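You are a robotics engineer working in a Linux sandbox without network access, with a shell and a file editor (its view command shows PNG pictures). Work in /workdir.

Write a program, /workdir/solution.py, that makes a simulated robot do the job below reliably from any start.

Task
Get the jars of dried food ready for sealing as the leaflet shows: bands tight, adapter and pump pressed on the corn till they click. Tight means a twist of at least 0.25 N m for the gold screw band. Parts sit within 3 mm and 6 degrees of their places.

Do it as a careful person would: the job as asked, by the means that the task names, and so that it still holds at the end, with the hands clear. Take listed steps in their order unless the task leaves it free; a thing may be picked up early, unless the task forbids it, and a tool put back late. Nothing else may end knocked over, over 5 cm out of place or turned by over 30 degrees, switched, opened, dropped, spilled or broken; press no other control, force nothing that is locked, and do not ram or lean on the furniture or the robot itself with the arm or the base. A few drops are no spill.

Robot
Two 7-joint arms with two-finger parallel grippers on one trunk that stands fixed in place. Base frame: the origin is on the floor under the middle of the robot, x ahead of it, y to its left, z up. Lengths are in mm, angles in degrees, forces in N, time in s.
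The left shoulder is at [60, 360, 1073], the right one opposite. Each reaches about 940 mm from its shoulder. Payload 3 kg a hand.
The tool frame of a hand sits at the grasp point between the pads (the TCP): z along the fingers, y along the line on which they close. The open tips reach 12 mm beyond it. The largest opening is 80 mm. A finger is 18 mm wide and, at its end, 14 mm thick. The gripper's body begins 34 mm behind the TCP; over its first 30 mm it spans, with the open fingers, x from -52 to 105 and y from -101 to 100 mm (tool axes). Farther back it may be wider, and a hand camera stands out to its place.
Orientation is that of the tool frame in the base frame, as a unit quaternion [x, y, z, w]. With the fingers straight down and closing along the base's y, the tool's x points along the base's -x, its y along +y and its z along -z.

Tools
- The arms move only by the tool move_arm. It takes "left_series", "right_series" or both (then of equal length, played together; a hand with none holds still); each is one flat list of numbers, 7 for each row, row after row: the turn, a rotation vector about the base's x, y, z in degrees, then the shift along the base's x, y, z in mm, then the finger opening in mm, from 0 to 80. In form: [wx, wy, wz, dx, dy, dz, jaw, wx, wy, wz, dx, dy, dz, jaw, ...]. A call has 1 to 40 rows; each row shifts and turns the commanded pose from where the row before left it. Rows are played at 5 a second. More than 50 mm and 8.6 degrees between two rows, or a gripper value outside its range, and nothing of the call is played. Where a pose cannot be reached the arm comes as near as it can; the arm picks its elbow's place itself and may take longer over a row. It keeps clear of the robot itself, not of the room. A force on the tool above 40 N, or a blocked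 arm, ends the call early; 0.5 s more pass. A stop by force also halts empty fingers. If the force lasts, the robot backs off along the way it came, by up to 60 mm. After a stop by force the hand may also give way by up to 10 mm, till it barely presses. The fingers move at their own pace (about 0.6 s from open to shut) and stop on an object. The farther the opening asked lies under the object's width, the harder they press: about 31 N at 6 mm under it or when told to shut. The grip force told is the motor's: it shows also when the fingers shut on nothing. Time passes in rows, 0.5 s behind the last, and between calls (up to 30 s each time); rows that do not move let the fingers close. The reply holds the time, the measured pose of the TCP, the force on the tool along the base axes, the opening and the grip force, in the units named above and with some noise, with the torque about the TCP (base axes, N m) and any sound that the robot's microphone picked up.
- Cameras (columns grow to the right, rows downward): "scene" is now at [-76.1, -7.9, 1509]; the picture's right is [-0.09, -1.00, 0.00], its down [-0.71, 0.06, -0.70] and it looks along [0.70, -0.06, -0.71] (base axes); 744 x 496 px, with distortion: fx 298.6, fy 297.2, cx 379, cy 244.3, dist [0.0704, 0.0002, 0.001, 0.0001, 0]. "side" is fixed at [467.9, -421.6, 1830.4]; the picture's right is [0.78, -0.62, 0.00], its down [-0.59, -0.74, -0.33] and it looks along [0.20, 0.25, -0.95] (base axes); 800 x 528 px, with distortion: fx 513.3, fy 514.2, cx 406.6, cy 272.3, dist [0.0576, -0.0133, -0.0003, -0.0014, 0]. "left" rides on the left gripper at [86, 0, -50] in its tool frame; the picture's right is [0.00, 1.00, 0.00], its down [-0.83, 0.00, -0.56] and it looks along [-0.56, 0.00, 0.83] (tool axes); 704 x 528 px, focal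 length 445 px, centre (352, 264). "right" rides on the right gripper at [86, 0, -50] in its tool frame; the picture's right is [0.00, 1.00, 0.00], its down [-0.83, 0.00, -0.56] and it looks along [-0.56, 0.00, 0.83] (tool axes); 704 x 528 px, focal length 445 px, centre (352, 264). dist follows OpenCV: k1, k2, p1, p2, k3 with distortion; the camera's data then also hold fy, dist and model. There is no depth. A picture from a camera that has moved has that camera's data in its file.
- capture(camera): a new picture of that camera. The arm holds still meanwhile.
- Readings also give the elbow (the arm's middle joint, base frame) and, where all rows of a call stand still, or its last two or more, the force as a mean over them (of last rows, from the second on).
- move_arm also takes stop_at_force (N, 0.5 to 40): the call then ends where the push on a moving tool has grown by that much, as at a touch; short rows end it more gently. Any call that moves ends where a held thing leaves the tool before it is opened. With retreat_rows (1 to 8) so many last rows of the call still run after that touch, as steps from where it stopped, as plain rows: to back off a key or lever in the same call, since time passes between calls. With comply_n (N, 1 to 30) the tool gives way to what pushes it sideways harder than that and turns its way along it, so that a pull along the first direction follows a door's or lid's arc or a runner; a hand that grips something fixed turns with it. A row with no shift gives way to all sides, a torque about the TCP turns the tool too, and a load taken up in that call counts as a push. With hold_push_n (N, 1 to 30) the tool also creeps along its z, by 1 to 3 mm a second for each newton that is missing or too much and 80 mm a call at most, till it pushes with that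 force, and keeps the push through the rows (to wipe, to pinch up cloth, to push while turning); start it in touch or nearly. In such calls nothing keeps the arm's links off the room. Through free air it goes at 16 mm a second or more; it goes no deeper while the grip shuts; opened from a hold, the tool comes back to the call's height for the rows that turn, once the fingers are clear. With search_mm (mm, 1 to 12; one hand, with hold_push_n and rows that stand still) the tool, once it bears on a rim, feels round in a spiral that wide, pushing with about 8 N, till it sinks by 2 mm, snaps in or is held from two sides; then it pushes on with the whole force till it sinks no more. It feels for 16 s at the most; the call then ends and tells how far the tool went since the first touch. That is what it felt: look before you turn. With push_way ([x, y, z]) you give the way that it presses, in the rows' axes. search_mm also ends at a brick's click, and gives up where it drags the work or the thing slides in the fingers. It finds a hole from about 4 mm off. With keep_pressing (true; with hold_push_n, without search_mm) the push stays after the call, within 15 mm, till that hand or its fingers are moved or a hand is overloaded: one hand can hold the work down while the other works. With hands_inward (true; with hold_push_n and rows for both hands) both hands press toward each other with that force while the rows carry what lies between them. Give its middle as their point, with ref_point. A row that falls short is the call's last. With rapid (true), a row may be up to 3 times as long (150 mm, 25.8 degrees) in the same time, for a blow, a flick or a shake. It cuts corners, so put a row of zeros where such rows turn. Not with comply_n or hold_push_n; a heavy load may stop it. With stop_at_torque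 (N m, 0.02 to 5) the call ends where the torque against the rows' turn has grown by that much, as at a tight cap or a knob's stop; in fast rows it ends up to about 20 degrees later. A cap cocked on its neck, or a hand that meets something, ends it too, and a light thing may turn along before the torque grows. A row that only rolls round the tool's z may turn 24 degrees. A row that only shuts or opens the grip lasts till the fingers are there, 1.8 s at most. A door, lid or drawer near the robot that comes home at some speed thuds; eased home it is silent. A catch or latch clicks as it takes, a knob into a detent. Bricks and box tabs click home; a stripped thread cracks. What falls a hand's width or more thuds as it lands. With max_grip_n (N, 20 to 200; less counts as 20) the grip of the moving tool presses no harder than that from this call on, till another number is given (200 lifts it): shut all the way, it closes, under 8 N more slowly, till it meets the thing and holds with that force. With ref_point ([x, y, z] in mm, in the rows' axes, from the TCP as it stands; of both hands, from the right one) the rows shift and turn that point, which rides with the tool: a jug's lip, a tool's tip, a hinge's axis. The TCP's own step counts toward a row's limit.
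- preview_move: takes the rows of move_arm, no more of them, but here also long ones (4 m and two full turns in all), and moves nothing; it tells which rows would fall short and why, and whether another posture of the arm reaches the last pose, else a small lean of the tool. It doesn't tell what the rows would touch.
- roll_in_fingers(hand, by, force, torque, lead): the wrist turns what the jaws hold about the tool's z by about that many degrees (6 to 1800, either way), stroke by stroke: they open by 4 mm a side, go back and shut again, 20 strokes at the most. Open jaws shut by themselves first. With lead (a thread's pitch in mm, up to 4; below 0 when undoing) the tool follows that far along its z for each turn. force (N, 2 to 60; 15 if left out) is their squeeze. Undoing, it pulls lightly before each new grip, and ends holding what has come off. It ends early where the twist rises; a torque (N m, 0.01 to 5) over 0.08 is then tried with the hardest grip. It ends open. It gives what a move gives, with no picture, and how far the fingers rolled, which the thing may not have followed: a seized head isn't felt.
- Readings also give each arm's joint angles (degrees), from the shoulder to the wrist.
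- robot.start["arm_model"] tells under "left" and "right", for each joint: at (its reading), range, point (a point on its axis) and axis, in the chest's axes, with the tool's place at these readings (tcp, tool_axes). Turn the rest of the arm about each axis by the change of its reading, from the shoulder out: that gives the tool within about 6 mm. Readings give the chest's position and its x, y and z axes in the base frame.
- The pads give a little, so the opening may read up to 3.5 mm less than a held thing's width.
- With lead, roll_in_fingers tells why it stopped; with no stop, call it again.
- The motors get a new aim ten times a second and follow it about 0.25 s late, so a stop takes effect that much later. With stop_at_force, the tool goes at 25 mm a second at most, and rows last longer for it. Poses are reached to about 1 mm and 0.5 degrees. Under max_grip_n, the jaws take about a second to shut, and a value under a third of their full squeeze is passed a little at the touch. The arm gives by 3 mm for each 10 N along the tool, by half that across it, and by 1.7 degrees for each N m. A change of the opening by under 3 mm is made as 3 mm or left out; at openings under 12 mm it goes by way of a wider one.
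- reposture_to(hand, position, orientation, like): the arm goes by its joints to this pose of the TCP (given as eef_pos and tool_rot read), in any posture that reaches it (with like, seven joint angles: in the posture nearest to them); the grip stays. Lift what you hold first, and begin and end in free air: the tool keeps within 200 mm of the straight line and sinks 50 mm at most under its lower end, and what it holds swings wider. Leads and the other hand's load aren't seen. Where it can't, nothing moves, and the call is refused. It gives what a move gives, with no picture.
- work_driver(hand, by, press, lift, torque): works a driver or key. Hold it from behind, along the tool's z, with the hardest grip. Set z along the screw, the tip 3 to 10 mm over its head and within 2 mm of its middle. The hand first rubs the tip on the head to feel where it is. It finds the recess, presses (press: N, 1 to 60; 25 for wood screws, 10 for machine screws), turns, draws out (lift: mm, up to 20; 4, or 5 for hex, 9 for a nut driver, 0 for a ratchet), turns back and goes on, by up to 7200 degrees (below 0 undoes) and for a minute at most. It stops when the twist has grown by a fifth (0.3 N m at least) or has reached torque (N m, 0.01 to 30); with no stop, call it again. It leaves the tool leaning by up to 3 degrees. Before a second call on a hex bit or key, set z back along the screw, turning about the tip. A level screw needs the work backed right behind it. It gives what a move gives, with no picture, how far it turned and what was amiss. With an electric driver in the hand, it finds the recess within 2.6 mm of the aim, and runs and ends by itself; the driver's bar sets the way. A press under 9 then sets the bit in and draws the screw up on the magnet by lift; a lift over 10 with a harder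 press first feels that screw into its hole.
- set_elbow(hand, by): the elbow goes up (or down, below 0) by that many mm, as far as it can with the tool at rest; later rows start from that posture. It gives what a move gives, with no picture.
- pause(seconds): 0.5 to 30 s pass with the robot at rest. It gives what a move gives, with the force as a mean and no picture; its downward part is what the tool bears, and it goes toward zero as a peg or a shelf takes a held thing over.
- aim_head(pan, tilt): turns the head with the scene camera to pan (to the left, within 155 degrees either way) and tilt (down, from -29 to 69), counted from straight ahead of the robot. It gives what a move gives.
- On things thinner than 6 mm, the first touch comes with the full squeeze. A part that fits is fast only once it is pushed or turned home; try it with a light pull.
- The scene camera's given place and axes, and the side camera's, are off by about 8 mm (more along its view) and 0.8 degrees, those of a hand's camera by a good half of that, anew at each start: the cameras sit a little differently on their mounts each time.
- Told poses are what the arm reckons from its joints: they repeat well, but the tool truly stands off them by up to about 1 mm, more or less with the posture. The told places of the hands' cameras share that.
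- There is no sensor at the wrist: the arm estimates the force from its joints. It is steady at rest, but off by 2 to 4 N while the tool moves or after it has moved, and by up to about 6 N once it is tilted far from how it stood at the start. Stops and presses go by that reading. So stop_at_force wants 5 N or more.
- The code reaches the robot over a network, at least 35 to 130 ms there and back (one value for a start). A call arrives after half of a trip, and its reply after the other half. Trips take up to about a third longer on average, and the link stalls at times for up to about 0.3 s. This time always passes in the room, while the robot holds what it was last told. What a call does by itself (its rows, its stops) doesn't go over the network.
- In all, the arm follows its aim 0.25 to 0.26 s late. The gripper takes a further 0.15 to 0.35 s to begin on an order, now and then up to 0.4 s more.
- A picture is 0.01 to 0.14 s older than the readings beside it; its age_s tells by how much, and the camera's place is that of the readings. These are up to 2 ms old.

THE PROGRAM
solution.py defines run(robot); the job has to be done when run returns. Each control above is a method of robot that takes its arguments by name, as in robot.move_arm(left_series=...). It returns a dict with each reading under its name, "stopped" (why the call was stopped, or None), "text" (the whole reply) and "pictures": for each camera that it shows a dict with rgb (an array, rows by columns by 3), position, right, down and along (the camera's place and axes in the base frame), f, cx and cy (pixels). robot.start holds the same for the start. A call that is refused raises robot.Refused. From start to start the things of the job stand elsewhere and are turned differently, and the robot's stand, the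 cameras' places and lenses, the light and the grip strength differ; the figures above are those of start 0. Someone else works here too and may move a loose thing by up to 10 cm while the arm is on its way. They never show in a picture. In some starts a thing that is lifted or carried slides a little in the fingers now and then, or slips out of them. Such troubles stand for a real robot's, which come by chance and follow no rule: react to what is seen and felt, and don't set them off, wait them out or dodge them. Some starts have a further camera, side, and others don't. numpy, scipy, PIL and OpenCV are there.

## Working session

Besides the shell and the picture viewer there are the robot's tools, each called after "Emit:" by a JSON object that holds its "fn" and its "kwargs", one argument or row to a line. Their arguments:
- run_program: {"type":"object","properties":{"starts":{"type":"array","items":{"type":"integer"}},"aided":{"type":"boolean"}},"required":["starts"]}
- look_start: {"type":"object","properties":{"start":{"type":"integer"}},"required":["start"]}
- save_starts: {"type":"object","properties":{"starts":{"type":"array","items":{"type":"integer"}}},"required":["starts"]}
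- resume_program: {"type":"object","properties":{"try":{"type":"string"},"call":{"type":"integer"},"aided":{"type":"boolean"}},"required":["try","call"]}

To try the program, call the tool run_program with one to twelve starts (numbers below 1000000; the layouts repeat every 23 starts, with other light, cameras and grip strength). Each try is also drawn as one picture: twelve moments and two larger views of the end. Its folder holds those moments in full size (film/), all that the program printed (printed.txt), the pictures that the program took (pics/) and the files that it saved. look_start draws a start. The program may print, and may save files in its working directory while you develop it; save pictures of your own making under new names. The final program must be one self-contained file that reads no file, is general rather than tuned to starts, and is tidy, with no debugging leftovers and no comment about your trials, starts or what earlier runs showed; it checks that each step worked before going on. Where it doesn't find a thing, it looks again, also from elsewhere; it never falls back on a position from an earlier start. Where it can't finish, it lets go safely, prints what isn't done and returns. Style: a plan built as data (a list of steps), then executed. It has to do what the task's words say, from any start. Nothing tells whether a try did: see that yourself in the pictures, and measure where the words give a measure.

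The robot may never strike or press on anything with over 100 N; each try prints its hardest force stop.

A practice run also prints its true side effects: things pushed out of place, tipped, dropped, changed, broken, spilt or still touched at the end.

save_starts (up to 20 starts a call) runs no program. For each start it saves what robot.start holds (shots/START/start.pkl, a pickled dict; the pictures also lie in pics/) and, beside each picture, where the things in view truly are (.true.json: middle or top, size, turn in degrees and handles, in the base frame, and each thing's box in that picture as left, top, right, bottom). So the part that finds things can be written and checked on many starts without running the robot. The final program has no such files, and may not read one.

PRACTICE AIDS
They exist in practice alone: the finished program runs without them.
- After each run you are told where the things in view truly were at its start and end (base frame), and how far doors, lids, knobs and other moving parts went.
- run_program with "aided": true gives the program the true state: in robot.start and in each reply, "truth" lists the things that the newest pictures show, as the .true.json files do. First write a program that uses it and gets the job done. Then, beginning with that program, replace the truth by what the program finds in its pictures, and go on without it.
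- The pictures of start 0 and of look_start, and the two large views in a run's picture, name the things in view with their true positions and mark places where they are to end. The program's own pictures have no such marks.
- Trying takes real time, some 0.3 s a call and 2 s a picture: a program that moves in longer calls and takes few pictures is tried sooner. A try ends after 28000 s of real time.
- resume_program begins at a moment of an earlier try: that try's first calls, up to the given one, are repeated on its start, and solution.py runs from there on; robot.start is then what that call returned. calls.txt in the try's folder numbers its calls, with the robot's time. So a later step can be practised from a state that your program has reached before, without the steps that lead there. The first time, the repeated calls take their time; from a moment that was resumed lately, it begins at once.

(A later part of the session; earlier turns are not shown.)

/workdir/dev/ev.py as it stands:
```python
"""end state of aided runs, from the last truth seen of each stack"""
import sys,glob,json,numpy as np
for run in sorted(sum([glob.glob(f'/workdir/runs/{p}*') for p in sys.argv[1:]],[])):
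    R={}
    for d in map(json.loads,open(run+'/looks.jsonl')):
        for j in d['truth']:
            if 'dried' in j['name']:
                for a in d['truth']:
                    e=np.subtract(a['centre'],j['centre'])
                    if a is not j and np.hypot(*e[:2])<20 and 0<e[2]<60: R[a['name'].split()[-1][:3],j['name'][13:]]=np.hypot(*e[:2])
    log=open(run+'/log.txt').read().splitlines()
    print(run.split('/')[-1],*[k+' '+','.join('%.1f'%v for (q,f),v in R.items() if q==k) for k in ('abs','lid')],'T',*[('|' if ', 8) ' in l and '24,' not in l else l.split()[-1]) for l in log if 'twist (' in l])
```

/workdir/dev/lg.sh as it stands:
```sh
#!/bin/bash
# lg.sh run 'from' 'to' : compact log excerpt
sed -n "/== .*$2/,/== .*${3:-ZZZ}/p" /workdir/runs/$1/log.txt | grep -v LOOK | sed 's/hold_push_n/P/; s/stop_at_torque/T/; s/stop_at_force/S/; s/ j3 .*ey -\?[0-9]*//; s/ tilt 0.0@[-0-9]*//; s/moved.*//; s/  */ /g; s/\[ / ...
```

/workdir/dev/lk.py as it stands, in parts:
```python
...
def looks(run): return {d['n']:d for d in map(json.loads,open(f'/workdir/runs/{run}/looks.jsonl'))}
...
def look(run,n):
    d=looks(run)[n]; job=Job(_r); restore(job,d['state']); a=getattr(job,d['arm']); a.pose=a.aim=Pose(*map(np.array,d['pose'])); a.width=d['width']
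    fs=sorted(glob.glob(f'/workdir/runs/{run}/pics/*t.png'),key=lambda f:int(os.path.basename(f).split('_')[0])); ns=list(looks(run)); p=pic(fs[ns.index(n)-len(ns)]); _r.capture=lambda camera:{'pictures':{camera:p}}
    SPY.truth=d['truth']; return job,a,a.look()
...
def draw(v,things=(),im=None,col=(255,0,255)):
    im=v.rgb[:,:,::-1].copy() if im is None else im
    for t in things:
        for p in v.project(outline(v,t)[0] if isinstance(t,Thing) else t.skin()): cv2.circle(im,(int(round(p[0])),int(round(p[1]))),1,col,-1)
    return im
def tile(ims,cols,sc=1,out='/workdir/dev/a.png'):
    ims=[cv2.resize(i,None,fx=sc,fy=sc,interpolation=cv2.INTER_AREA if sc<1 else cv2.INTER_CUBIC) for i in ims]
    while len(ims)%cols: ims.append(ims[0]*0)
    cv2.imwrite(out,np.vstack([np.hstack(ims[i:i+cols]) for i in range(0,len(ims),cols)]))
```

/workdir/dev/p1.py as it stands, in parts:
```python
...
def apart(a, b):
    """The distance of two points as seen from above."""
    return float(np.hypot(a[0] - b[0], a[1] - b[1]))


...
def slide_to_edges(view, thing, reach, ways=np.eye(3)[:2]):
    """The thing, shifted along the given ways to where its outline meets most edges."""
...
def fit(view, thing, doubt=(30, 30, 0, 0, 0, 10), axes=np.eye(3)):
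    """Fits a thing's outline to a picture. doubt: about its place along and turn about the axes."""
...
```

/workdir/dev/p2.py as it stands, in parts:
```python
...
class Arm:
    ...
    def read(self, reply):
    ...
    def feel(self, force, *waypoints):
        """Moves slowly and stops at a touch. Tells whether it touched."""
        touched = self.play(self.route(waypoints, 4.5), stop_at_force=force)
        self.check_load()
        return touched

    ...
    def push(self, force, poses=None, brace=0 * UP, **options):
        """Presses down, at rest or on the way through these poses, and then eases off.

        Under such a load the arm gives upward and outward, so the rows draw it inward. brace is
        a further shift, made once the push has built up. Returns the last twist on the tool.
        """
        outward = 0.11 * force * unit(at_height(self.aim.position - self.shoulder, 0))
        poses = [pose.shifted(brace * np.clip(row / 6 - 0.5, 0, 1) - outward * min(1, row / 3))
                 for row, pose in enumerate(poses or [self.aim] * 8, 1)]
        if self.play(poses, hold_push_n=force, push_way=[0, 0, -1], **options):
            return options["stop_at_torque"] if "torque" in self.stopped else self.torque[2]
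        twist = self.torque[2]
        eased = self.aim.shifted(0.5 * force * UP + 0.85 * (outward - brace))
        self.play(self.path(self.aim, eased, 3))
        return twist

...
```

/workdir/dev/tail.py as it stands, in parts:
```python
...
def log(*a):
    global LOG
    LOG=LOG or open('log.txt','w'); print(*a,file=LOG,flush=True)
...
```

Emit:
{"fn": "run_program", "kwargs": {
  "starts": [29,30,31,32,33,43,44,45],
  "aided": true
}}

```text
start 29: the program ran to its end; ended at 760 s after 393 calls; force stops 0; side effects: none; picture: runs/048_start29/film.png
truly, at the start (base frame, mm): jar holder middle [711.0, -22.0, 758.0], turned -93.0 degrees; jar of dried corn middle [540.0, 198.0, 793.0], turned -92.0 degrees; oxygen absorber middle [509.0, 412.0, 752.0], turned 157.0 degrees; gold jar lid middle [541.0, -225.0, 758.0], turned -90.0 degrees; jar of dried peas middle [544.0, 298.0, 793.0], turned -92.0 degrees; oxygen absorber middle [604.0, 388.0, 752.0], turned -105.0 degrees; gold jar lid middle [541.0, -325.0, 758.0], turned -90.0 degrees; jar of dried carrots middle [644.0, 194.0, 793.0], turned -92.0 degrees; oxygen absorber middle [677.0, 398.0, 752.0], turned -92.0 degrees; gold jar lid middle [645.0, -225.0, 758.0], turned -90.0 degrees; jar of dried beets middle [648.0, 294.0, 793.0], turned -92.0 degrees; oxygen absorber middle [747.0, 395.0, 752.0], turned -92.0 degrees; gold jar lid middle [645.0, -325.0, 758.0], turned -90.0 degrees; gold screw band middle [541.0, -425.0, 753.0], turned -90.0 degrees; gold screw band middle [645.0, -425.0, 753.0], turned -90.0 degrees; gold screw band middle [749.0, -425.0, 753.0], turned -90.0 degrees
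truly, at the end (base frame, mm): jar holder middle [683.0, -29.0, 758.0], turned -92.0 degrees; jar of dried corn middle [626.0, -85.0, 808.0], turned -163.0 degrees; oxygen absorber middle [740.0, -90.0, 835.0], turned -40.0 degrees; gold jar lid middle [740.0, -90.0, 857.0], turned -104.0 degrees; jar of dried peas middle [632.0, 31.0, 808.0], turned -135.0 degrees; oxygen absorber middle [632.0, 32.0, 835.0], turned -145.0 degrees; gold jar lid middle [746.0, 25.0, 857.0], turned -5.0 degrees; jar of dried carrots middle [746.0, 25.0, 808.0], turned 162.0 degrees; oxygen absorber middle [746.0, 26.0, 835.0], turned -78.0 degrees; gold jar lid middle [626.0, -86.0, 857.0], turned -111.0 degrees; jar of dried beets middle [740.0, -90.0, 808.0], turned 102.0 degrees; oxygen absorber middle [625.0, -86.0, 835.0], turned -83.0 degrees; gold jar lid middle [632.0, 31.0, 857.0], turned -126.0 degrees; gold screw band middle [740.0, -90.0, 852.0], turned -26.0 degrees; gold screw band middle [632.0, 31.0, 852.0], turned -50.0 degrees; gold screw band middle [746.0, 25.0, 852.0], turned 60.0 degrees
The jars are ready for sealing.

start 30: the program ran to its end; ended at 914 s after 343 calls; force stops 0; side effects: none; picture: runs/048_start30/film.png
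truly, at the start (base frame, mm): jar holder middle [729.0, -15.0, 758.0], turned -84.0 degrees; jar of dried corn middle [656.0, 214.0, 793.0], turned 98.0 degrees; oxygen absorber middle [603.0, 429.0, 752.0], turned -6.0 degrees; gold jar lid middle [651.0, -216.0, 758.0], turned -90.0 degrees; jar of dried peas middle [646.0, 317.0, 793.0], turned 43.0 degrees; oxygen absorber middle [673.0, 406.0, 752.0], turned -102.0 degrees; gold jar lid middle [650.0, -316.0, 758.0], turned -90.0 degrees; jar of dried carrots middle [753.0, 201.0, 793.0], turned -88.0 degrees; oxygen absorber middle [770.0, 407.0, 752.0], turned -88.0 degrees; gold jar lid middle [755.0, -217.0, 758.0], turned -90.0 degrees; jar of dried beets middle [749.0, 301.0, 793.0], turned -88.0 degrees; oxygen absorber middle [882.0, 325.0, 752.0], turned -136.0 degrees; gold jar lid middle [754.0, -317.0, 758.0], turned -90.0 degrees; gold screw band middle [650.0, -416.0, 753.0], turned -90.0 degrees; gold screw band middle [754.0, -417.0, 753.0], turned -90.0 degrees; gold screw band middle [858.0, -418.0, 753.0], turned -90.0 degrees
truly, at the end (base frame, mm): jar holder middle [680.0, -21.0, 758.0], turned -84.0 degrees; jar of dried corn middle [632.0, -83.0, 808.0], turned 18.0 degrees; oxygen absorber middle [732.0, 43.0, 835.0], turned -7.0 degrees; gold jar lid middle [651.0, -216.0, 758.0], turned -90.0 degrees; jar of dried peas middle [619.0, 30.0, 808.0], turned 13.0 degrees; oxygen absorber middle [632.0, -83.0, 835.0], turned -73.0 degrees; gold jar lid middle [650.0, -316.0, 758.0], turned -90.0 degrees; jar of dried carrots middle [733.0, 42.0, 808.0], turned -18.0 degrees; oxygen absorber middle [619.0, 31.0, 835.0], turned -48.0 degrees; gold jar lid middle [755.0, -217.0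, 758.0], turned -90.0 degrees; jar of dried beets middle [746.0, -71.0, 808.0], turned 122.0 degrees; oxygen absorber middle [882.0, 325.0, 752.0], turned -136.0 degrees; gold jar lid middle [754.0, -317.0, 758.0], turned -90.0 degrees; gold screw band middle [650.0, -416.0, 753.0], turned -90.0 degrees; gold screw band middle [754.0, -417.0, 753.0], turned -90.0 degrees; gold screw band middle [858.0, -418.0, 753.0], turned -90.0 degrees
lay an absorber on the beets: the part is no longer where it was
lay an absorber on the beets: the part is no longer where it was
lay an absorber on the beets: the part is no longer where it was
lay an absorber on the beets: the part is no longer where it was
lay an absorber on the beets: the part is no longer where it was
lay an absorber on the beets: the part is no longer where it was
lay an absorber on the beets: the part is no longer where it was
lay an absorber on the beets: the part is no longer where it was
Not done: lay an absorber on the beets; lay a lid on the peas; lay a lid on the corn; lay a lid on the carrots; lay a lid on the beets; screw a band on the peas; screw a band on the carrots; screw a band on the beets; press the adapter on the corn; press the pump into the adapter

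start 31: the program ran to its end; ended at 907 s after 434 calls; force stops 0; side effects: none; picture: runs/048_start31/film.png
truly, at the start (base frame, mm): jar holder middle [693.0, -30.0, 758.0], turned -92.0 degrees; jar of dried corn middle [541.0, 185.0, 793.0], turned -90.0 degrees; oxygen absorber middle [526.0, 411.0, 752.0], turned -61.0 degrees; gold jar lid middle [521.0, -227.0, 758.0], turned -89.0 degrees; jar of dried peas middle [541.0, 285.0, 793.0], turned -90.0 degrees; oxygen absorber middle [617.0, 404.0, 752.0], turned -12.0 degrees; gold jar lid middle [522.0, -327.0, 758.0], turned -89.0 degrees; jar of dried carrots middle [645.0, 185.0, 793.0], turned -90.0 degrees; oxygen absorber middle [676.0, 370.0, 752.0], turned 167.0 degrees; gold jar lid middle [625.0, -226.0, 758.0], turned -89.0 degrees; jar of dried beets middle [645.0, 285.0, 793.0], turned -90.0 degrees; oxygen absorber middle [771.0, 380.0, 752.0], turned -63.0 degrees; gold jar lid middle [626.0, -326.0, 758.0], turned -89.0 degrees; gold screw band middle [523.0, -427.0, 753.0], turned -89.0 degrees; gold screw band middle [627.0, -426.0, 753.0], turned -89.0 degrees; gold screw band middle [715.0, -387.0, 753.0], turned -83.0 degrees
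truly, at the end (base frame, mm): jar holder middle [680.0, -26.0, 758.0], turned -92.0 degrees; jar of dried corn middle [622.0, -82.0, 808.0], turned -156.0 degrees; oxygen absorber middle [736.0, -85.0, 835.0], turned 146.0 degrees; gold jar lid middle [737.0, -86.0, 857.0], turned -125.0 degrees; jar of dried peas middle [629.0, 33.0, 808.0], turned -132.0 degrees; oxygen absorber middle [623.0, -80.0, 835.0], turned 27.0 degrees; gold jar lid middle [622.0, -81.0, 857.0], turned -78.0 degrees; jar of dried carrots middle [743.0, 28.0, 808.0], turned 157.0 degrees; oxygen absorber middle [628.0, 34.0, 835.0], turned 145.0 degrees; gold jar lid middle [743.0, 28.0, 857.0], turned -93.0 degrees; jar of dried beets middle [737.0, -86.0, 808.0], turned 85.0 degrees; oxygen absorber middle [742.0, 28.0, 835.0], turned -136.0 degrees; gold jar lid middle [629.0, 34.0, 857.0], turned -114.0 degrees; gold screw band middle [737.0, -86.0, 852.0], turned -40.0 degrees; gold screw band middle [743.0, 28.0, 852.0], turned 53.0 degrees; gold screw band middle [629.0, 33.0, 852.0], turned -12.0 degrees
The jars are ready for sealing.

start 32: the program ran to its end; ended at 780 s after 422 calls; force stops 0; side effects: none; picture: runs/048_start32/film.png
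truly, at the start (base frame, mm): jar holder middle [729.0, 35.0, 758.0], turned -100.0 degrees; jar of dried corn middle [604.0, 238.0, 793.0], turned -89.0 degrees; oxygen absorber middle [596.0, 462.0, 752.0], turned 77.0 degrees; gold jar lid middle [574.0, -177.0, 758.0], turned -88.0 degrees; jar of dried peas middle [614.0, 339.0, 793.0], turned -98.0 degrees; oxygen absorber middle [665.0, 428.0, 752.0], turned 136.0 degrees; gold jar lid middle [577.0, -277.0, 758.0], turned -88.0 degrees; jar of dried carrots middle [708.0, 240.0, 793.0], turned -89.0 degrees; oxygen absorber middle [737.0, 475.0, 752.0], turned 97.0 degrees; gold jar lid middle [678.0, -173.0, 758.0], turned -88.0 degrees; jar of dried beets middle [705.0, 340.0, 793.0], turned -89.0 degrees; oxygen absorber middle [829.0, 431.0, 752.0], turned 153.0 degrees; gold jar lid middle [681.0, -273.0, 758.0], turned -88.0 degrees; gold screw band middle [581.0, -377.0, 753.0], turned -88.0 degrees; gold screw band middle [685.0, -373.0, 753.0], turned -88.0 degrees; gold screw band middle [783.0, -310.0, 753.0], turned -46.0 degrees
truly, at the end (base frame, mm): jar holder middle [638.0, 35.0, 758.0], turned -99.0 degrees; jar of dried corn middle [574.0, -14.0, 808.0], turned -129.0 degrees; oxygen absorber middle [570.0, -13.0, 835.0], turned 107.0 degrees; gold jar lid middle [688.0, -31.0, 857.0], turned 158.0 degrees; jar of dried peas middle [595.0, 100.0, 808.0], turned -153.0 degrees; oxygen absorber middle [594.0, 100.0, 835.0], turned 91.0 degrees; gold jar lid middle [574.0, -14.0, 857.0], turned -89.0 degrees; jar of dried carrots middle [707.0, 81.0, 808.0], turned -104.0 degrees; oxygen absorber middle [708.0, 81.0, 835.0], turned 115.0 degrees; gold jar lid middle [707.0, 81.0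, 857.0], turned -23.0 degrees; jar of dried beets middle [688.0, -32.0, 808.0], turned -124.0 degrees; oxygen absorber middle [688.0, -31.0, 835.0], turned 98.0 degrees; gold jar lid middle [595.0, 100.0, 857.0], turned -39.0 degrees; gold screw band middle [688.0, -32.0, 852.0], turned -119.0 degrees; gold screw band middle [707.0, 81.0, 852.0], turned 41.0 degrees; gold screw band middle [595.0, 100.0, 852.0], turned 103.0 degrees
The jars are ready for sealing.

start 33: the program ran to its end; ended at 791 s after 398 calls; force stops 0; side effects: none; picture: runs/048_start33/film.png
truly, at the start (base frame, mm): jar holder middle [765.0, -158.0, 758.0], turned -89.0 degrees; jar of dried corn middle [643.0, 39.0, 793.0], turned -88.0 degrees; oxygen absorber middle [594.0, 263.0, 752.0], turned -60.0 degrees; gold jar lid middle [634.0, -361.0, 758.0], turned -93.0 degrees; jar of dried peas middle [639.0, 139.0, 793.0], turned -88.0 degrees; oxygen absorber middle [694.0, 247.0, 752.0], turned -88.0 degrees; gold jar lid middle [629.0, -461.0, 758.0], turned -93.0 degrees; jar of dried carrots middle [747.0, 44.0, 793.0], turned -88.0 degrees; oxygen absorber middle [781.0, 276.0, 752.0], turned -103.0 degrees; gold jar lid middle [738.0, -366.0, 758.0], turned -93.0 degrees; jar of dried beets middle [743.0, 144.0, 793.0], turned -88.0 degrees; oxygen absorber middle [869.0, 187.0, 752.0], turned -59.0 degrees; gold jar lid middle [733.0, -466.0, 758.0], turned -93.0 degrees; gold screw band middle [624.0, -560.0, 753.0], turned -93.0 degrees; gold screw band middle [728.0, -566.0, 753.0], turned -93.0 degrees; gold screw band middle [832.0, -571.0, 753.0], turned -93.0 degrees
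truly, at the end (base frame, mm): jar holder middle [645.0, -142.0, 758.0], turned -89.0 degrees; jar of dried corn middle [591.0, -201.0, 808.0], turned -77.0 degrees; oxygen absorber middle [705.0, -198.0, 835.0], turned -52.0 degrees; gold jar lid middle [706.0, -198.0, 857.0], turned -115.0 degrees; jar of dried peas middle [591.0, -84.0, 808.0], turned -153.0 degrees; oxygen absorber middle [591.0, -85.0, 835.0], turned -83.0 degrees; gold jar lid middle [591.0, -201.0, 857.0], turned -73.0 degrees; jar of dried carrots middle [706.0, -84.0, 808.0], turned 175.0 degrees; oxygen absorber middle [592.0, -201.0, 835.0], turned -143.0 degrees; gold jar lid middle [706.0, -84.0, 857.0], turned -170.0 degrees; jar of dried beets middle [706.0, -198.0, 808.0], turned 100.0 degrees; oxygen absorber middle [705.0, -83.0, 835.0], turned -178.0 degrees; gold jar lid middle [591.0, -84.0, 857.0], turned -109.0 degrees; gold screw band middle [706.0, -84.0, 852.0], turned -25.0 degrees; gold screw band middle [591.0, -84.0, 852.0], turned -44.0 degrees; gold screw band middle [706.0, -198.0, 852.0], turned 61.0 degrees
The jars are ready for sealing.

start 43: the program ran to its end; ended at 1125 s after 520 calls; force stops 0; side effects: none; picture: runs/048_start43/film.png
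truly, at the start (base frame, mm): jar holder middle [712.0, -120.0, 758.0], turned -7.0 degrees; jar of dried corn middle [535.0, 71.0, 793.0], turned -109.0 degrees; oxygen absorber middle [530.0, 290.0, 752.0], turned -90.0 degrees; gold jar lid middle [541.0, -325.0, 758.0], turned -90.0 degrees; jar of dried peas middle [533.0, 200.0, 793.0], turned -46.0 degrees; oxygen absorber middle [588.0, 311.0, 752.0], turned 167.0 degrees; gold jar lid middle [541.0, -425.0, 758.0], turned -90.0 degrees; jar of dried carrots middle [645.0, 85.0, 793.0], turned -90.0 degrees; oxygen absorber middle [722.0, 218.0, 752.0], turned 169.0 degrees; gold jar lid middle [645.0, -325.0, 758.0], turned -90.0 degrees; jar of dried beets middle [645.0, 185.0, 793.0], turned -90.0 degrees; oxygen absorber middle [742.0, 301.0, 752.0], turned -116.0 degrees; gold jar lid middle [645.0, -425.0, 758.0], turned -90.0 degrees; gold screw band middle [541.0, -525.0, 753.0], turned -90.0 degrees; gold screw band middle [645.0, -525.0, 753.0], turned -90.0 degrees; gold screw band middle [746.0, -451.0, 753.0], turned -139.0 degrees
truly, at the end (base frame, mm): jar holder middle [673.0, -120.0, 758.0], turned -7.0 degrees; jar of dried corn middle [723.0, -182.0, 808.0], turned -86.0 degrees; gold jar lid middle [738.0, -67.0, 857.0], turned -123.0 degrees; jar of dried peas middle [609.0, -168.0, 808.0], turned -129.0 degrees; oxygen absorber middle [738.0, -68.0, 835.0], turned -178.0 degrees; gold jar lid middle [723.0, -182.0, 857.0], turned -83.0 degrees; jar of dried carrots middle [624.0, -53.0, 808.0], turned -117.0 degrees; oxygen absorber middle [608.0, -168.0, 835.0], turned 156.0 degrees; gold jar lid middle [625.0, -53.0, 857.0], turned 169.0 degrees; jar of dried beets middle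 [738.0, -67.0, 808.0], turned 145.0 degrees; oxygen absorber middle [723.0, -182.0, 835.0], turned 117.0 degrees; gold jar lid middle [609.0, -168.0, 857.0], turned -106.0 degrees; gold screw band middle [738.0, -67.0, 852.0], turned -40.0 degrees; gold screw band middle [624.0, -53.0, 852.0], turned -45.0 degrees; gold screw band middle [609.0, -168.0, 852.0], turned -78.0 degrees; teal jar adapter middle [723.0, -182.0, 866.0], turned -76.0 degrees
stand the corn in the holder: the jaws shut to 0 mm instead of 65 mm
press the adapter on the corn: the adapter slipped out of the fingers
The jars are ready for sealing.

start 44: the program ran to its end; ended at 1075 s after 480 calls; force stops 0; side effects: none; picture: runs/048_start44/film.png
truly, at the start (base frame, mm): jar holder middle [663.0, -117.0, 758.0], turned -85.0 degrees; jar of dried corn middle [591.0, 85.0, 793.0], turned -90.0 degrees; oxygen absorber middle [512.0, 161.0, 748.0], turned -11.0 degrees; gold jar lid middle [586.0, -329.0, 758.0], turned -88.0 degrees; jar of dried peas middle [591.0, 185.0, 793.0], turned -90.0 degrees; oxygen absorber middle [555.0, 317.0, 752.0], turned 20.0 degrees; gold jar lid middle [590.0, -429.0, 758.0], turned -88.0 degrees; jar of dried carrots middle [695.0, 85.0, 793.0], turned -90.0 degrees; oxygen absorber middle [717.0, 318.0, 752.0], turned 78.0 degrees; gold jar lid middle [690.0, -325.0, 758.0], turned -88.0 degrees; jar of dried beets middle [695.0, 185.0, 793.0], turned -90.0 degrees; oxygen absorber middle [787.0, 227.0, 752.0], turned 35.0 degrees; gold jar lid middle [694.0, -425.0, 758.0], turned -88.0 degrees; gold screw band middle [593.0, -529.0, 753.0], turned -88.0 degrees; gold screw band middle [718.0, -520.0, 753.0],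 turned -53.0 degrees; gold screw band middle [817.0, -525.0, 753.0], turned 93.0 degrees
truly, at the end (base frame, mm): jar holder middle [663.0, -117.0, 758.0], turned -85.0 degrees; jar of dried corn middle [613.0, -179.0, 808.0], turned 179.0 degrees; gold jar lid middle [727.0, -169.0, 857.0], turned 174.0 degrees; jar of dried peas middle [604.0, -65.0, 808.0], turned -147.0 degrees; gold jar lid middle [613.0, -179.0, 857.0], turned -78.0 degrees; jar of dried carrots middle [718.0, -55.0, 808.0], turned -98.0 degrees; oxygen absorber middle [717.0, -55.0, 835.0], turned -169.0 degrees; gold jar lid middle [718.0, -55.0, 857.0], turned -97.0 degrees; jar of dried beets middle [727.0, -169.0, 808.0], turned 94.0 degrees; oxygen absorber middle [604.0, -65.0, 835.0], turned 24.0 degrees; gold jar lid middle [605.0, -65.0, 857.0], turned -126.0 degrees; gold screw band middle [718.0, -55.0, 852.0], turned 159.0 degrees; gold screw band middle [604.0, -65.0, 852.0], turned -67.0 degrees; gold screw band middle [727.0, -169.0, 852.0], turned -109.0 degrees; teal jar adapter middle [613.0, -179.0, 866.0], turned -68.0 degrees; cordless vacuum pump middle [613.0, -179.0, 931.0], turned -7.0 degrees
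screw a band on the carrots: the band is not to be seen on the jar
The jars are ready for sealing.

start 45: the program ran to its end; ended at 1011 s after 446 calls; force stops 0; side effects: none; picture: runs/048_start45/film.png
truly, at the start (base frame, mm): jar holder middle [821.0, -160.0, 758.0], turned -176.0 degrees; jar of dried corn middle [641.0, 35.0, 793.0], turned -90.0 degrees; oxygen absorber middle [645.0, 223.0, 752.0], turned 82.0 degrees; gold jar lid middle [621.0, -374.0, 758.0], turned -86.0 degrees; jar of dried peas middle [641.0, 135.0, 793.0], turned -90.0 degrees; oxygen absorber middle [700.0, 240.0, 752.0], turned -90.0 degrees; gold jar lid middle [628.0, -473.0, 758.0], turned -86.0 degrees; jar of dried carrots middle [745.0, 35.0, 793.0], turned -90.0 degrees; oxygen absorber middle [759.0, 253.0, 752.0], turned -10.0 degrees; gold jar lid middle [724.0, -366.0, 758.0], turned -86.0 degrees; jar of dried beets middle [745.0, 135.0, 793.0], turned -90.0 degrees; oxygen absorber middle [873.0, 252.0, 752.0], turned 110.0 degrees; gold jar lid middle [732.0, -465.0, 758.0], turned -86.0 degrees; gold screw band middle [636.0, -573.0, 753.0], turned -86.0 degrees; gold screw band middle [740.0, -565.0, 753.0], turned -86.0 degrees; gold screw band middle [860.0, -511.0, 753.0], turned -137.0 degrees
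truly, at the end (base frame, mm): jar holder middle [647.0, -147.0, 758.0], turned -177.0 degrees; jar of dried corn middle [586.0, -96.0, 808.0], turned -80.0 degrees; oxygen absorber middle [700.0, -90.0, 835.0], turned 52.0 degrees; gold jar lid middle [612.0, -201.0, 859.0], turned -163.0 degrees; jar of dried peas middle [701.0, -89.0, 808.0], turned 170.0 degrees; oxygen absorber middle [586.0, -96.0, 835.0], turned -98.0 degrees; gold jar lid middle [586.0, -96.0, 857.0], turned -76.0 degrees; jar of dried carrots middle [708.0, -206.0, 808.0], turned -140.0 degrees; oxygen absorber middle [708.0, -205.0, 835.0], turned -140.0 degrees; gold jar lid middle [708.0, -206.0, 857.0], turned -156.0 degrees; jar of dried beets middle [593.0, -212.0, 808.0], turned 101.0 degrees; oxygen absorber middle [590.0, -214.0, 835.0], turned -178.0 degrees; gold jar lid middle [701.0, -90.0, 857.0], turned -85.0 degrees; gold screw band middle [636.0, -573.0, 753.0], turned -86.0 degrees; gold screw band middle [740.0, -565.0, 753.0], turned -86.0 degrees; gold screw band middle [860.0, -511.0, 753.0], turned -137.0 degrees
lay a lid on the beets: the jaws shut to 69 mm instead of 66 mm
lay a lid on the beets: the lid is not to be seen on the jar
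lay a lid on the beets: the lid is not to be seen on the jar
lay a lid on the beets: the lid is not to be seen on the jar
lay a lid on the beets: the lid is not to be seen on the jar
lay a lid on the beets: the lid is not to be seen on the jar
lay a lid on the beets: the lid is not to be seen on the jar
lay a lid on the beets: the lid is not to be seen on the jar
Not done: lay a lid on the beets; screw a band on the peas; screw a band on the carrots; screw a band on the beets; press the adapter on the corn; press the pump into the adapter
```

```bash
cd /workdir/dev; python ev.py 048; sed -n '/== lay an absorber on the beets/,$p' ../runs/048_start30/log.txt | grep -B2 "sight None\|grasp" | grep -v "^--\|tray\|survey" | sed 's/ j3 .*//; s/  */ /g' | cut -c1-120 | head -16;  sed -n '/== lay a lid on the beets/,$p' ../runs/048_start45/log.txt | sed 's/hold_push_n/P/; s/stop_at_force/S/; s/ j3 .*ey -\?[0-9]*//; s/ tilt 0.0@[-0-9]*//; s/  */ /g; s/Tz [-0-9.]*//' | cut -c1-130 | head -48
```

```text
048_start29 abs 1.0,1.4,1.0,0.0 lid 0.0,1.0,0.0,0.0 T | 0.62 | 0.44 | 0.36
048_start30 abs 1.0,0.0,1.4 lid  T
048_start31 abs 1.4,2.2,1.0,1.4 lid 1.0,1.0,0.0,0.0 T | 0.70 | 0.45 | 0.48
048_start32 abs 1.0,4.1,1.0,1.0 lid 0.0,0.0,0.0,1.0 T | 0.56 | 0.50 | 0.54
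048_start33 abs 1.0,1.0,1.4,1.0 lid 0.0,0.0,0.0,0.0 T | 0.58 | 0.48 | 0.36
048_start43 abs 1.0,0.0,1.0,1.0 lid 0.0,0.0,1.0,0.0 T | 0.63 | 0.58 | 0.43
048_start44 abs 0.0,0.0,1.0,1.0 lid 1.0,0.0,0.0,0.0 T | 0.67 | | 0.46 | 0.71
048_start45 abs 1.4,0.0,1.0,3.6 lid 1.0,0.0,0.0,6.3 T
== lay an absorber on the beets (call 166)
 grasp inf None
 grasp 34 ('left', array([689.8, 249.6, 752.4]), 'lean 10 roll -5')
 grasp inf None
 grasp 21 ('right', array([ 704. , -268.3, 752.4]), 'lean 0 roll -53')
 grasp inf None
 grasp 102 ('left', array([689.8, 249.6, 764.6]), 'lean 45 roll 144')
 grasp 101 ('left', array([852.1, 259. , 805.4]), 'lean 55 roll 2')
 grasp 188 ('right', array([689.8, 249.6, 764.6]), 'lean 35 roll 120')
 grasp 113 ('left', array([852.1, 259. , 805.4]), 'lean 55 roll 2')
 grasp inf None
 grasp 34 ('left', array([689.8, 249. , 752.4]), 'lean 10 roll -5')
 grasp inf None
 grasp 22 ('right', array([ 704. , -268.9, 752.4]), 'lean 0 roll -53')
 grasp inf None
 grasp 102 ('left', array([689.8, 249. , 764.6]), 'lean 45 roll 144')
== lay a lid on the beets (call 262)
 grasp 29 ('right', array([ 622.1, -374.3, 757.9]), 'lean 0 roll 86')
 #263 514s r move14 [ 622.4 -374.4 830.2] F [ 2 -2 1]  w 79.9 
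 #264 LOOK right
 sight lid [ 621.2 -373.1 757.9] e0.96 c1.00 err [ 0.2 0.9 -0.1] moved [-0.9 1.2 -0. ]
 #265 518s r move15 S=8 [ 621.3 -373.5 765.6] F [0 0 0]  w 79.9 
 #266 520s r move2 max_grip_n=20 [ 621.3 -373.5 765.8] F [0 0 0]  w 66.2 
 #267 521s r move2 max_grip_n=20 [ 621.3 -373.5 765.8] F [ 0 -1 1]  w 66.2 
 #268 525s r move16 [ 600.1 -202.7 928.9] F [ 1 -1 0]  w 66.2 
 #269 LOOK right
 load [-0.2 -0.3 7.9] pitch -0.4 lid [ 600.5 -202.7 921. ] tilt 0.5@17 e0.81 c0.98 err [ 0.5 0.3 -0. ]
 sight beets [ 594.3 -210.1 808. ] e0.99 c0.11 err [ 1.3 0.9 -0. ] moved [ 0.6 0.7 -0. ]
 sight beets [ 594.3 -210.1 808. ] e0.99 c0.11 err [ 1.3 0.9 -0. ] moved [ 0.6 0.7 -0. ]
 #270 527s r move4 [ 594.2 -210.1 879.1] F [2 0 0]  w 66.2 
 #271 528s r move4 S=6 [ 594.5 -210.1 865.1] F [ 0 -3 0]  w 66.2 row 4 (right): TOUCH as was asked; the command
 #272 530s r move2 [ 593.9 -210. 865. ] F [ 1 -2 0]  w 80.0 
 #273 531s r move4 [ 593.6 -210.4 930.2] F [ 1 -2 0]  w 80.0 
 #274 LOOK right
 sight lid [ 597.4 -213.9 857.2] e0.78 c1.00 err [ 1.4 1.1 -0.8] moved [ 3.1 -3.8 -0. ]
 #275 LOOK right
 sight lid [ 597.4 -214. 857.2] e0.80 c1.00 err [ 1.4 1. -0.8] moved [ 3.1 -3.9 -0. ]
 #276 533s r move4 [ 594.3 -209.8 883.5] F [ 0 -2 2]  w 80.0 
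 #277 534s r move5 S=8 [ 594.4 -210.6 863.5] F [ 0 -1 2]  w 80.0 
 #278 540s r move2 max_grip_n=20 [ 593.7 -210.3 863.9] F [ 0 -4 3]  w 69.4 
 #279 541s r move2 max_grip_n=20 [ 593.7 -210.2 863.9] F [ 0 -4 3]  w 69.4 
 #280 542s r move2 [ 593.6 -210.2 863.9] F [ 0 -2 2]  w 80.0 
 !! TROUBLE the jaws shut to 69 mm instead of 66 mm
 #281 546s r move16 [ 653.7 -158.7 1052.5] F [ 1 -2 1]  w 80.0 
 #282 LOOK right
 holder [ 648. -152. 759.] 274 0.4
 sight lid [701.5 -89.3 857.2] e1.04 c0.80 err [0.5 0.7 0.2] moved [ 0.3 1.5 -0. ]
 sight lid [586. -95.5 857.2] e0.96 c0.96 err [0. 0.5 0.2] moved [-0.8 3.3 -0. ]
 sight lid [ 708.4 -205.5 857.2] e1.07 c0.20 err [0.4 0.5 0.2] moved [-0.7 -0.3 -0. ]
 sight lid [ 594.7 -215.4 857.2] e1.07 c0.79 err [-0.3 0.6 -0.8] moved [-0.2 -2.2 -0. ]
 holder_under [ 647.6 -151.4 759. ] -86.1 4
 #283 551s r move20 [ 529.9 -592.4 1039.7] F [ 1 -1 0]  w 80.0 
 #284 556s l move21 [ 710.8 51.2 1040.4] F [0 1 0]  w 79.7 
 #285 LOOK left
 #286 560s l move16 [ 646.2 166.9 1040.3] F [1 0 1]  w 79.7 
 #287 LOOK left
 #288 564s l move17 [ 764.7 219.1 1040.5] F [-1 -1 -1]  w 79.7 
 #289 LOOK left
 #290 566s l move7 [ 614.6 146.3 1032.9] F [-1 -1 0]  w 79.7 
 #291 LOOK left
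 tray [744. 134.6 751. ] 0 0.86
 survey left False stan1.2 pump1.1[879.3 190.9 764.6]@-91
 #292 577s l move14 [ 529.5 287.9 1039.6] F [-1 -1 -1]  w 79.7 
 #293 581s r move20 [ 747.6 -356. 1039. ] F [ 1 -2 -1]  w 80.0 
```

```bash
cd /workdir/dev; sed -n '/#293 581s/,$p' ../runs/048_start45/log.txt | sed 's/hold_push_n/P/; s/stop_at_force/S/; s/ j3 .*ey -\?[0-9]*//; s/ tilt 0.0@[-0-9]*//; s/  */ /g; s/Tz [-0-9.]*//; s/moved.*//' | cut -c1-110 | sed -n '9,36p'; echo; grep -h -A3 "== stand the beets\|== lay an absorber on the beets" ../runs/048_start45/log.txt | grep -c . ; grep "calibrate \|sight beets" ../runs/048_start45/log.txt | sed 's/  */ /g; s/ tilt 0.0@[-0-9]*//; s/moved.*//' | cut -c1-140 | head -14
```

```text
 tray [ 732. -465.4 751. ] 4 0.85
 survey right False adap1.1 band1.0 band1.0 band1.0
 #301 602s r move10 [ 594.5 -212.8 933.9] F [ 0 -2 -1]  w 80.0 
 #302 LOOK right
 sight lid [ 596.2 -214.4 857.2] e0.81 c0.95 err [ 1.2 1.6 -0.8] 
 #303 604s r move5 [ 594.7 -213. 883.6] F [2 0 0]  w 80.0 
 #304 605s r move5 S=8 [ 595.2 -213. 863.6] F [ 0 -1 2]  w 80.0 
 #305 611s r move2 max_grip_n=20 [ 595.4 -212.3 864.6] F [1 1 6]  w 68.8 
 #306 612s r move2 max_grip_n=20 [ 595.4 -212.3 864.6] F [1 1 6]  w 68.9 
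 #307 613s r move2 [ 594.6 -212.7 864. ] F [1 0 1]  w 79.9 
 #308 615s r move4 [ 594.5 -212.9 927.6] F [ 1 -1 -1]  w 79.9 
 #309 LOOK right
 sight NONE lid [ 594.4 -212.5 857.2] None
 !! TROUBLE the lid is not to be seen on the jar
 #310 618s r move15 [ 651.4 -159.6 1052. ] F [ 2 -3 1]  w 79.9 
 #311 LOOK right
 holder [ 648. -152. 759.] 274 0.36
 sight lid [701.6 -89.3 857.2] e1.03 c0.81 err [0.6 0.7 0.2] 
 sight lid [586.2 -95.7 857.2] e0.91 c0.96 err [0.2 0.3 0.2] 
 sight lid [ 708.6 -205.6 857.2] e1.07 c0.21 err [0.6 0.4 0.2] 
 sight NONE lid [ 594.8 -213.2 857.2] None
 holder_under [ 647.4 -150.4 759. ] -86.8 3
 #312 624s r move20 [ 528.7 -590.2 1039.5] F [ 0 -1 1]  w 79.9 
 #313 628s l move21 [ 710.3 54. 1039.5] F [-1 1 -1]  w 79.7 
 #314 LOOK left
 #315 633s l move17 [ 647.5 167.8 1040.2] F [-1 0 -2]  w 79.7 
 #316 LOOK left
 #317 637s l move17 [ 766.3 222. 1039.6] F [-1 0 -2]  w 79.7 

9
== calibrate the right camera (call 3)
== calibrate the left camera (call 16)
 sight beets ring [ 768.6 -223.6 768.2] e1.06 c1.00 
 sight beets [745.5 135.7 793.4] e1.03 c0.75 err [0.5 0.7 0.4] 
 sight beets ring [ 593.1 -210.6 768.3] e1.07 c1.00 
 sight beets ring [ 593.1 -210.6 768.3] e1.07 c1.00 
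 sight beets [ 592.8 -209.7 808. ] e0.95 c0.63 err [-0.2 1.3 0. ] 
 sight beets [ 593.4 -210.2 808. ] e0.96 c0.50 err [0.4 0.8 0. ] 
 sight beets [ 593.4 -210.2 808. ] e0.96 c0.50 err [0.4 0.8 0. ] 
 sight beets [ 593.9 -210.2 808. ] e0.89 c0.07 err [0.9 0.8 0. ] 
 sight beets [ 593.3 -210.5 808. ] e0.91 c0.06 err [ 0.3 0.5 -0. ] 
 sight beets [ 593.7 -210.8 808. ] e0.89 c0.06 err [ 0.7 0.2 -0. ] 
 sight beets [ 594.3 -210.1 808. ] e0.99 c0.11 err [ 1.3 0.9 -0. ] 
 sight beets [ 594.3 -210.1 808. ] e0.99 c0.11 err [ 1.3 0.9 -0. ] 
```

```bash
cd /workdir/dev; cat > ld.py <<'E'
import glob,re,sys,numpy as np
n=0
for f in sorted(glob.glob('/workdir/runs/0*/log.txt')):
    run=f.split('/')[-2]
    if run<sys.argv[1]: continue
    for sec in re.split(r'\n== ',open(f).read()):
        if not sec.startswith('lay a lid'): continue
        n+=1; out=[]; placed=False
        for l in sec.splitlines():
            if 'stop_at_force=6' in l: placed=True
            if not placed: continue
            m=re.search(r'sight lid .*err \[(.*?)\].*moved \[(.*?)\]',l)
            if m: v=np.array(m[2].split(),float); out.append('%.1f'%np.hypot(*v[:2])+('^' if float(m[1].split()[2])<-.5 else ''))
            elif 'sight NONE lid' in l: out.append('NONE')
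            elif 'max_grip' in l: out.append('w'+re.search(r' w ([\d.]+)',l)[1])
            elif 'stop_at_force=20' in l: out.append('STRIP')
            elif 'TROUBLE' in l: out.append('T'); break
        if len(out)!=2 or out[0]=='NONE' or float(out[0].strip('^'))>1.5: print(run,sec[17:24].split()[0],*out[:10])
print(n)
E
python ld.py 024
```

```text
024_start0 peas
024_start0 corn
024_start0 carrots
024_start0 beets
024_start1 peas
024_start1 corn
024_start1 carrots
024_start1 beets
029_start1 peas
029_start1 corn
029_start1 carrots
029_start1 beets
029_start22 peas
029_start22 corn
029_start22 carrots
029_start22 beets
029_start5 peas
029_start5 corn
029_start5 carrots
029_start5 beets
029_start7 peas
029_start7 corn
029_start7 carrots
029_start7 beets
033_start10 corn 2.8 3.1 w66.4 w66.4 0.2
033_start3 beets 4.0 4.1 w66.4 w66.4 0.1
037_start11 corn 4.6^ NONE T
041_start12 carrots 1.7 1.2
046_start25 corn 3.6 3.6 w66.1 w66.1 1.4
048_start33 carrots 2.3 2.0 w66.2 w66.2 0.6
048_start45 beets 4.9^ 5.0^ w69.4 w69.4 T
205
```

```bash
cd /workdir/dev; cat dr.py; cat > ad.py <<'E'
import glob,json,sys,numpy as np,re
for f in sorted(glob.glob('/workdir/runs/0*/looks.jsonl')):
    run=f.split('/')[-2]
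    if run<sys.argv[1]: continue
    st={d['title']:d['call'] for d in map(json.loads,open(f.replace('looks','steps')))}
    a=st.get('press the adapter on the corn'); p=st.get('press the pump into the adapter')
    if not a or not p: continue
    tr=[]
    for d in map(json.loads,open(f)):
        T=d['truth'] or []; j=[t for t in T if t['name'].endswith('dried corn')]
        ab=[t for t in T if j and 'absorber' in t['name'] and np.hypot(*np.subtract(t['centre'],j[0]['centre'])[:2])<20]
        if ab: tr.append((d['n'],complex(*np.subtract(ab[0]['centre'],j[0]['centre'])[:2])))
    g=lambda n:[v for k,v in tr if k<=n][-1]
    L=open(f.replace('looks.jsonl','log.txt')).read()
    sa=L[L.index('== press the adapter'):L.index('== press the pump')]; sp=L[L.index('== press the pump'):].split('== push')[0]
    sp=sp[sp.rfind(' load '):]
    try: print(run,'ad %.1f'%abs(g(p)-g(a)),'pr',sa.count('force=6'),re.findall(r'push_n=(\d+)',sa),'| pump %.1f'%abs(g(9999)-g(p)),'pr',sp.count('force=6'),re.findall(r'push_n=(\d+)',sp),'| end %.1f'%abs(g(9999)))
    except Exception as e: pass
E
python ad.py 037 | tr -d "'[],"
```

```text
import json,sys,re,glob,numpy as np,collections
stat=collections.defaultdict(list)
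for run in sorted(sum([glob.glob(f'/workdir/runs/{p}*') for p in sys.argv[1:]],[])):
    L=[json.loads(l) for l in open(run+'/looks.jsonl')]; S=[json.loads(l) for l in open(run+'/steps.jsonl')]
    calls={int(m.group(1)):l for l in open(run+'/log.txt') for m in [re.match(r' #(\d+) ',l)] if m}; last={}
    for d in L:
        for j in d['truth']:
            if 'dried' not in j['name']: continue
            for a in d['truth']:
                e=np.array(a['centre'])-j['centre']; k=j['name'][13:]
                if 'absorber' in a['name'] and np.hypot(*e[:2])<20 and e[2]<40:
                    e=complex(*e[:2])*np.exp(-1j*np.radians(j['yaw']))
                    if k in last:
                        n0,e0=last[k]; acts=[]
                        for n in range(n0,d['n']):
                            t=[s['title'] for s in S if s['call']<n][-1]; c=calls.get(n,'')
                            if 'absorber' in t or not (k in t or (k=='corn' and 'pump' in t)): continue
                            w=t.split()[2]
                            m=re.search(r'hold_push_n=(\d+)',c)
                            if m: acts.append(w+'P'+m.group(1))
                            elif 'force=6' in c and 'TOUCH' in c: acts.append(w+'T')
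                        key=' '.join(f'{a}x{min(c,3)}' for a,c in collections.Counter(acts).items())
                        if key: stat[key].append((abs(e-e0),run.split('/')[-1].replace('_start','_')+'#%d'%d['n']))
                    last[k]=(d['n'],e)
for k,v in sorted(stat.items()): print(k,len(v),'rms %.1f'%np.sqrt(np.mean([x[0]**2 for x in v])),*['%.1f:%s'%x for x in sorted(v)[::-1][:7] if x[0]>1.9])
037_start2 ad 1.0 pr 1 20 25 | pump 1.0 pr 1 20 | end 1.4
037_start20 ad 1.0 pr 1 20 25 | pump 0.0 pr 1 20 | end 1.0
037_start4 ad 0.0 pr 1 20 25 | pump 0.0 pr 1 20 25 | end 0.0
037_start8 ad 2.2 pr 1 20 25 | pump 1.0 pr 1 20 | end 1.4
037_start9 ad 1.4 pr 1 20 25 | pump 1.0 pr 1 20 | end 1.0
041_start11 ad 1.0 pr 1 20 25 | pump 0.0 pr 1 20 25 | end 0.0
041_start12 ad 1.0 pr 1 20 25 | pump 0.0 pr 1  | end 1.0
041_start13 ad 2.2 pr 1 20 25 | pump 0.0 pr 1 20 25 | end 2.0
041_start14 ad 1.0 pr 1 20 25 | pump 1.0 pr 1 20 | end 1.4
041_start15 ad 1.0 pr 1 20 25 | pump 1.0 pr 1 20 | end 1.0
041_start16 ad 1.0 pr 1 20 25 | pump 1.4 pr 1 20 25 | end 0.0
042_start12 ad 1.0 pr 1 20 25 | pump 1.0 pr 1 20 | end 0.0
042_start17 ad 1.0 pr 1 20 25 | pump 0.0 pr 0  | end 1.0
042_start18 ad 1.0 pr 1 20 25 | pump 0.0 pr 1 20 | end 1.0
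042_start19 ad 0.0 pr 1 20 25 | pump 0.0 pr 1 20 25 | end 0.0
043_start17 ad 0.0 pr 1 20 25 | pump 1.0 pr 1 20 | end 0.0
043_start18 ad 1.4 pr 1 20 25 | pump 1.4 pr 1 20 | end 1.0
043_start20 ad 3.0 pr 1 20 25 | pump 1.4 pr 1 20 25 | end 1.0
043_start21 ad 2.0 pr 1 20 25 | pump 1.0 pr 1 20 | end 0.0
043_start4 ad 1.0 pr 1 20 25 | pump 0.0 pr 12 20 25 | end 2.0
045_start12 ad 1.4 pr 1 20 25 | pump 1.0 pr 1 20 | end 1.0
045_start17 ad 0.0 pr 1 20 25 | pump 1.0 pr 1 20 | end 1.0
045_start18 ad 1.4 pr 1 20 25 | pump 1.0 pr 1 20 | end 1.4
046_start23 ad 0.0 pr 1 20 25 | pump 0.0 pr 1 20 25 | end 0.0
046_start24 ad 1.0 pr 1 20 25 | pump 1.4 pr 1 20 | end 1.0
046_start25 ad 2.0 pr 1 20 25 | pump 1.0 pr 1 20 | end 1.0
046_start26 ad 1.0 pr 1 20 25 | pump 1.4 pr 1 20 25 | end 1.0
046_start27 ad 1.0 pr 1 20 25 | pump 0.0 pr 0  | end 1.4
046_start28 ad 1.4 pr 1 20 25 | pump 1.0 pr 1 20 25 | end 1.0
048_start29 ad 1.4 pr 1 20 | pump 1.0 pr 1 20 25 | end 1.4
048_start31 ad 0.0 pr 1 20 25 | pump 2.0 pr 1 20 | end 2.2
048_start32 ad 4.1 pr 1 20 25 | pump 1.0 pr 1 20 | end 4.1
048_start33 ad 0.0 pr 1 20 | pump 1.0 pr 2 20 25 | end 1.0
048_start43 ad 1.0 pr 1 20 25 | pump 1.0 pr 1 20 25 | end 0.0
048_start44 ad 1.0 pr 1 20 25 | pump 0.0 pr 1 20 25 | end 0.0
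```

```bash
cd /workdir/dev; W=150 ./lg.sh 048_start32 'press the adapter' 'push the' | grep -v grasp | sed -n '6,60p' | sed 's/Tz [-0-9.]*//; s/as was.*//' | grep "load\|sight\|S=6\|P=\|==" | cut -c1-125
```

```text
 load [-1.4 0.1 6.2] pitch 0.1 adapter [579.1 24.1 948.2] tilt 0.1@24 e0.94 c0.87 
 sight lid [573.5 -12. 857.2] e0.94 c0.87 err [-0.5 1. 0.2] 
 sight lid [573.5 -12. 857.2] e0.94 c0.87 err [-0.5 1. 0.2] 
 #399 733s r move3 S=6 [573.4 -12.8 902.9] F [0 -1 0]  w 33.3 
 #400 735s r move8 P=20 [573. -12.9 894.4] F [-2 0 19]  w 33.3 
 #402 738s r move8 P=25 [573.3 -13.1 890.2] F [1 0 23]  w 33.3 heard: snap
 sight adapter [574.3 -11.6 864.7] e0.90 c0.96 
== press the pump into the adapter (call 406)
 sight pump [846.3 363.8 764.6] tilt 90.0@-86 e1.11 c0.83 
 load [-16.3 -0.2 -3.4] pitch -55.8 pump [574.3 -12.1 952.4] tilt 0.7@-133 e0.90 c0.21 
 sight adapter [575. -13.4 864.7] e0.68 c0.31 
 sight adapter [575. -13.4 864.7] e0.68 c0.31 
 #416 768s l move3 S=6 [579.9 -9.5 948.3] F [2 0 -1]  w 38.7 
 #417 770s l move8 P=20 [580.7 -8.4 944.4] F [4 0 18]  w 38.7 heard: snap
 sight pump [576.1 -11.8 930.2] e1.11 c0.83 
== push the trays back (call 421)
```

```bash
cd /workdir/dev; grep -B1 "sight NONE" ../runs/048_start30/log.txt | grep -o "#[0-9]* LOOK" | tr '\n' ' '; cat > t22.py <<'E'
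from lk import *
import re
L=open('/workdir/runs/048_start30/log.txt').read()
ns=[(int(a),k,np.array(b.split(),float)) for a,k,b in re.findall(r'#(\d+) LOOK \w+\n +sight NONE (\w+) \[(.*?)\]',L)]
ims=[]
for n,k,c in ns[::2]:
    job,arm,v=look('048_start30',n)
    t=min((t for t in job.scene.loose if t.kind==k),key=lambda t:apart(t.middle,c))
    g=slide_to_edges(v,t,10); a=fit(v,t); b=fit(v,g); s=fit(v,g,(30,30,5,5,5,10))
    print(n,k,c,[(x.middle,round(x.edges,2),round(x.colour,2)) for x in (a,b,s)])
    ims.append(draw(v,[t]))
tile(ims,2,0.7)
E
python t22.py
```

```text
#168 LOOK #193 LOOK #217 LOOK #243 LOOK #269 LOOK #293 LOOK #317 LOOK #342 LOOK 168 pump [852.1 259.  805.4] [(array([854.1, 255.8, 805.4]), np.float64(0.51), 0.42), (array([854.2, 255.7, 805.4]), np.float64(0.5), 0.42), (array([854.4, 255.4, 805. ]), np.float64(0.51), 0.42)]
217 pump [852.1 258.9 805.4] [(array([855. , 255.5, 805.4]), np.float64(0.44), 0.42), (array([854.9, 255.6, 805.4]), np.float64(0.44), 0.42), (array([854.9, 255.6, 805.7]), np.float64(0.46), 0.42)]
269 pump [852.2 258.8 805.4] [(array([854.5, 255.5, 805.4]), np.float64(0.4), 0.45), (array([854.5, 255.5, 805.4]), np.float64(0.4), 0.45), (array([854.4, 255.7, 805.7]), np.float64(0.45), 0.44)]
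317 pump [848.  255.5 805.4] [(array([846.8, 258.2, 805.4]), np.float64(0.14), 0.41), (array([855. , 255.6, 805.4]), np.float64(0.46), 0.49), (array([855. , 255.5, 805.4]), np.float64(0.45), 0.49)]
```

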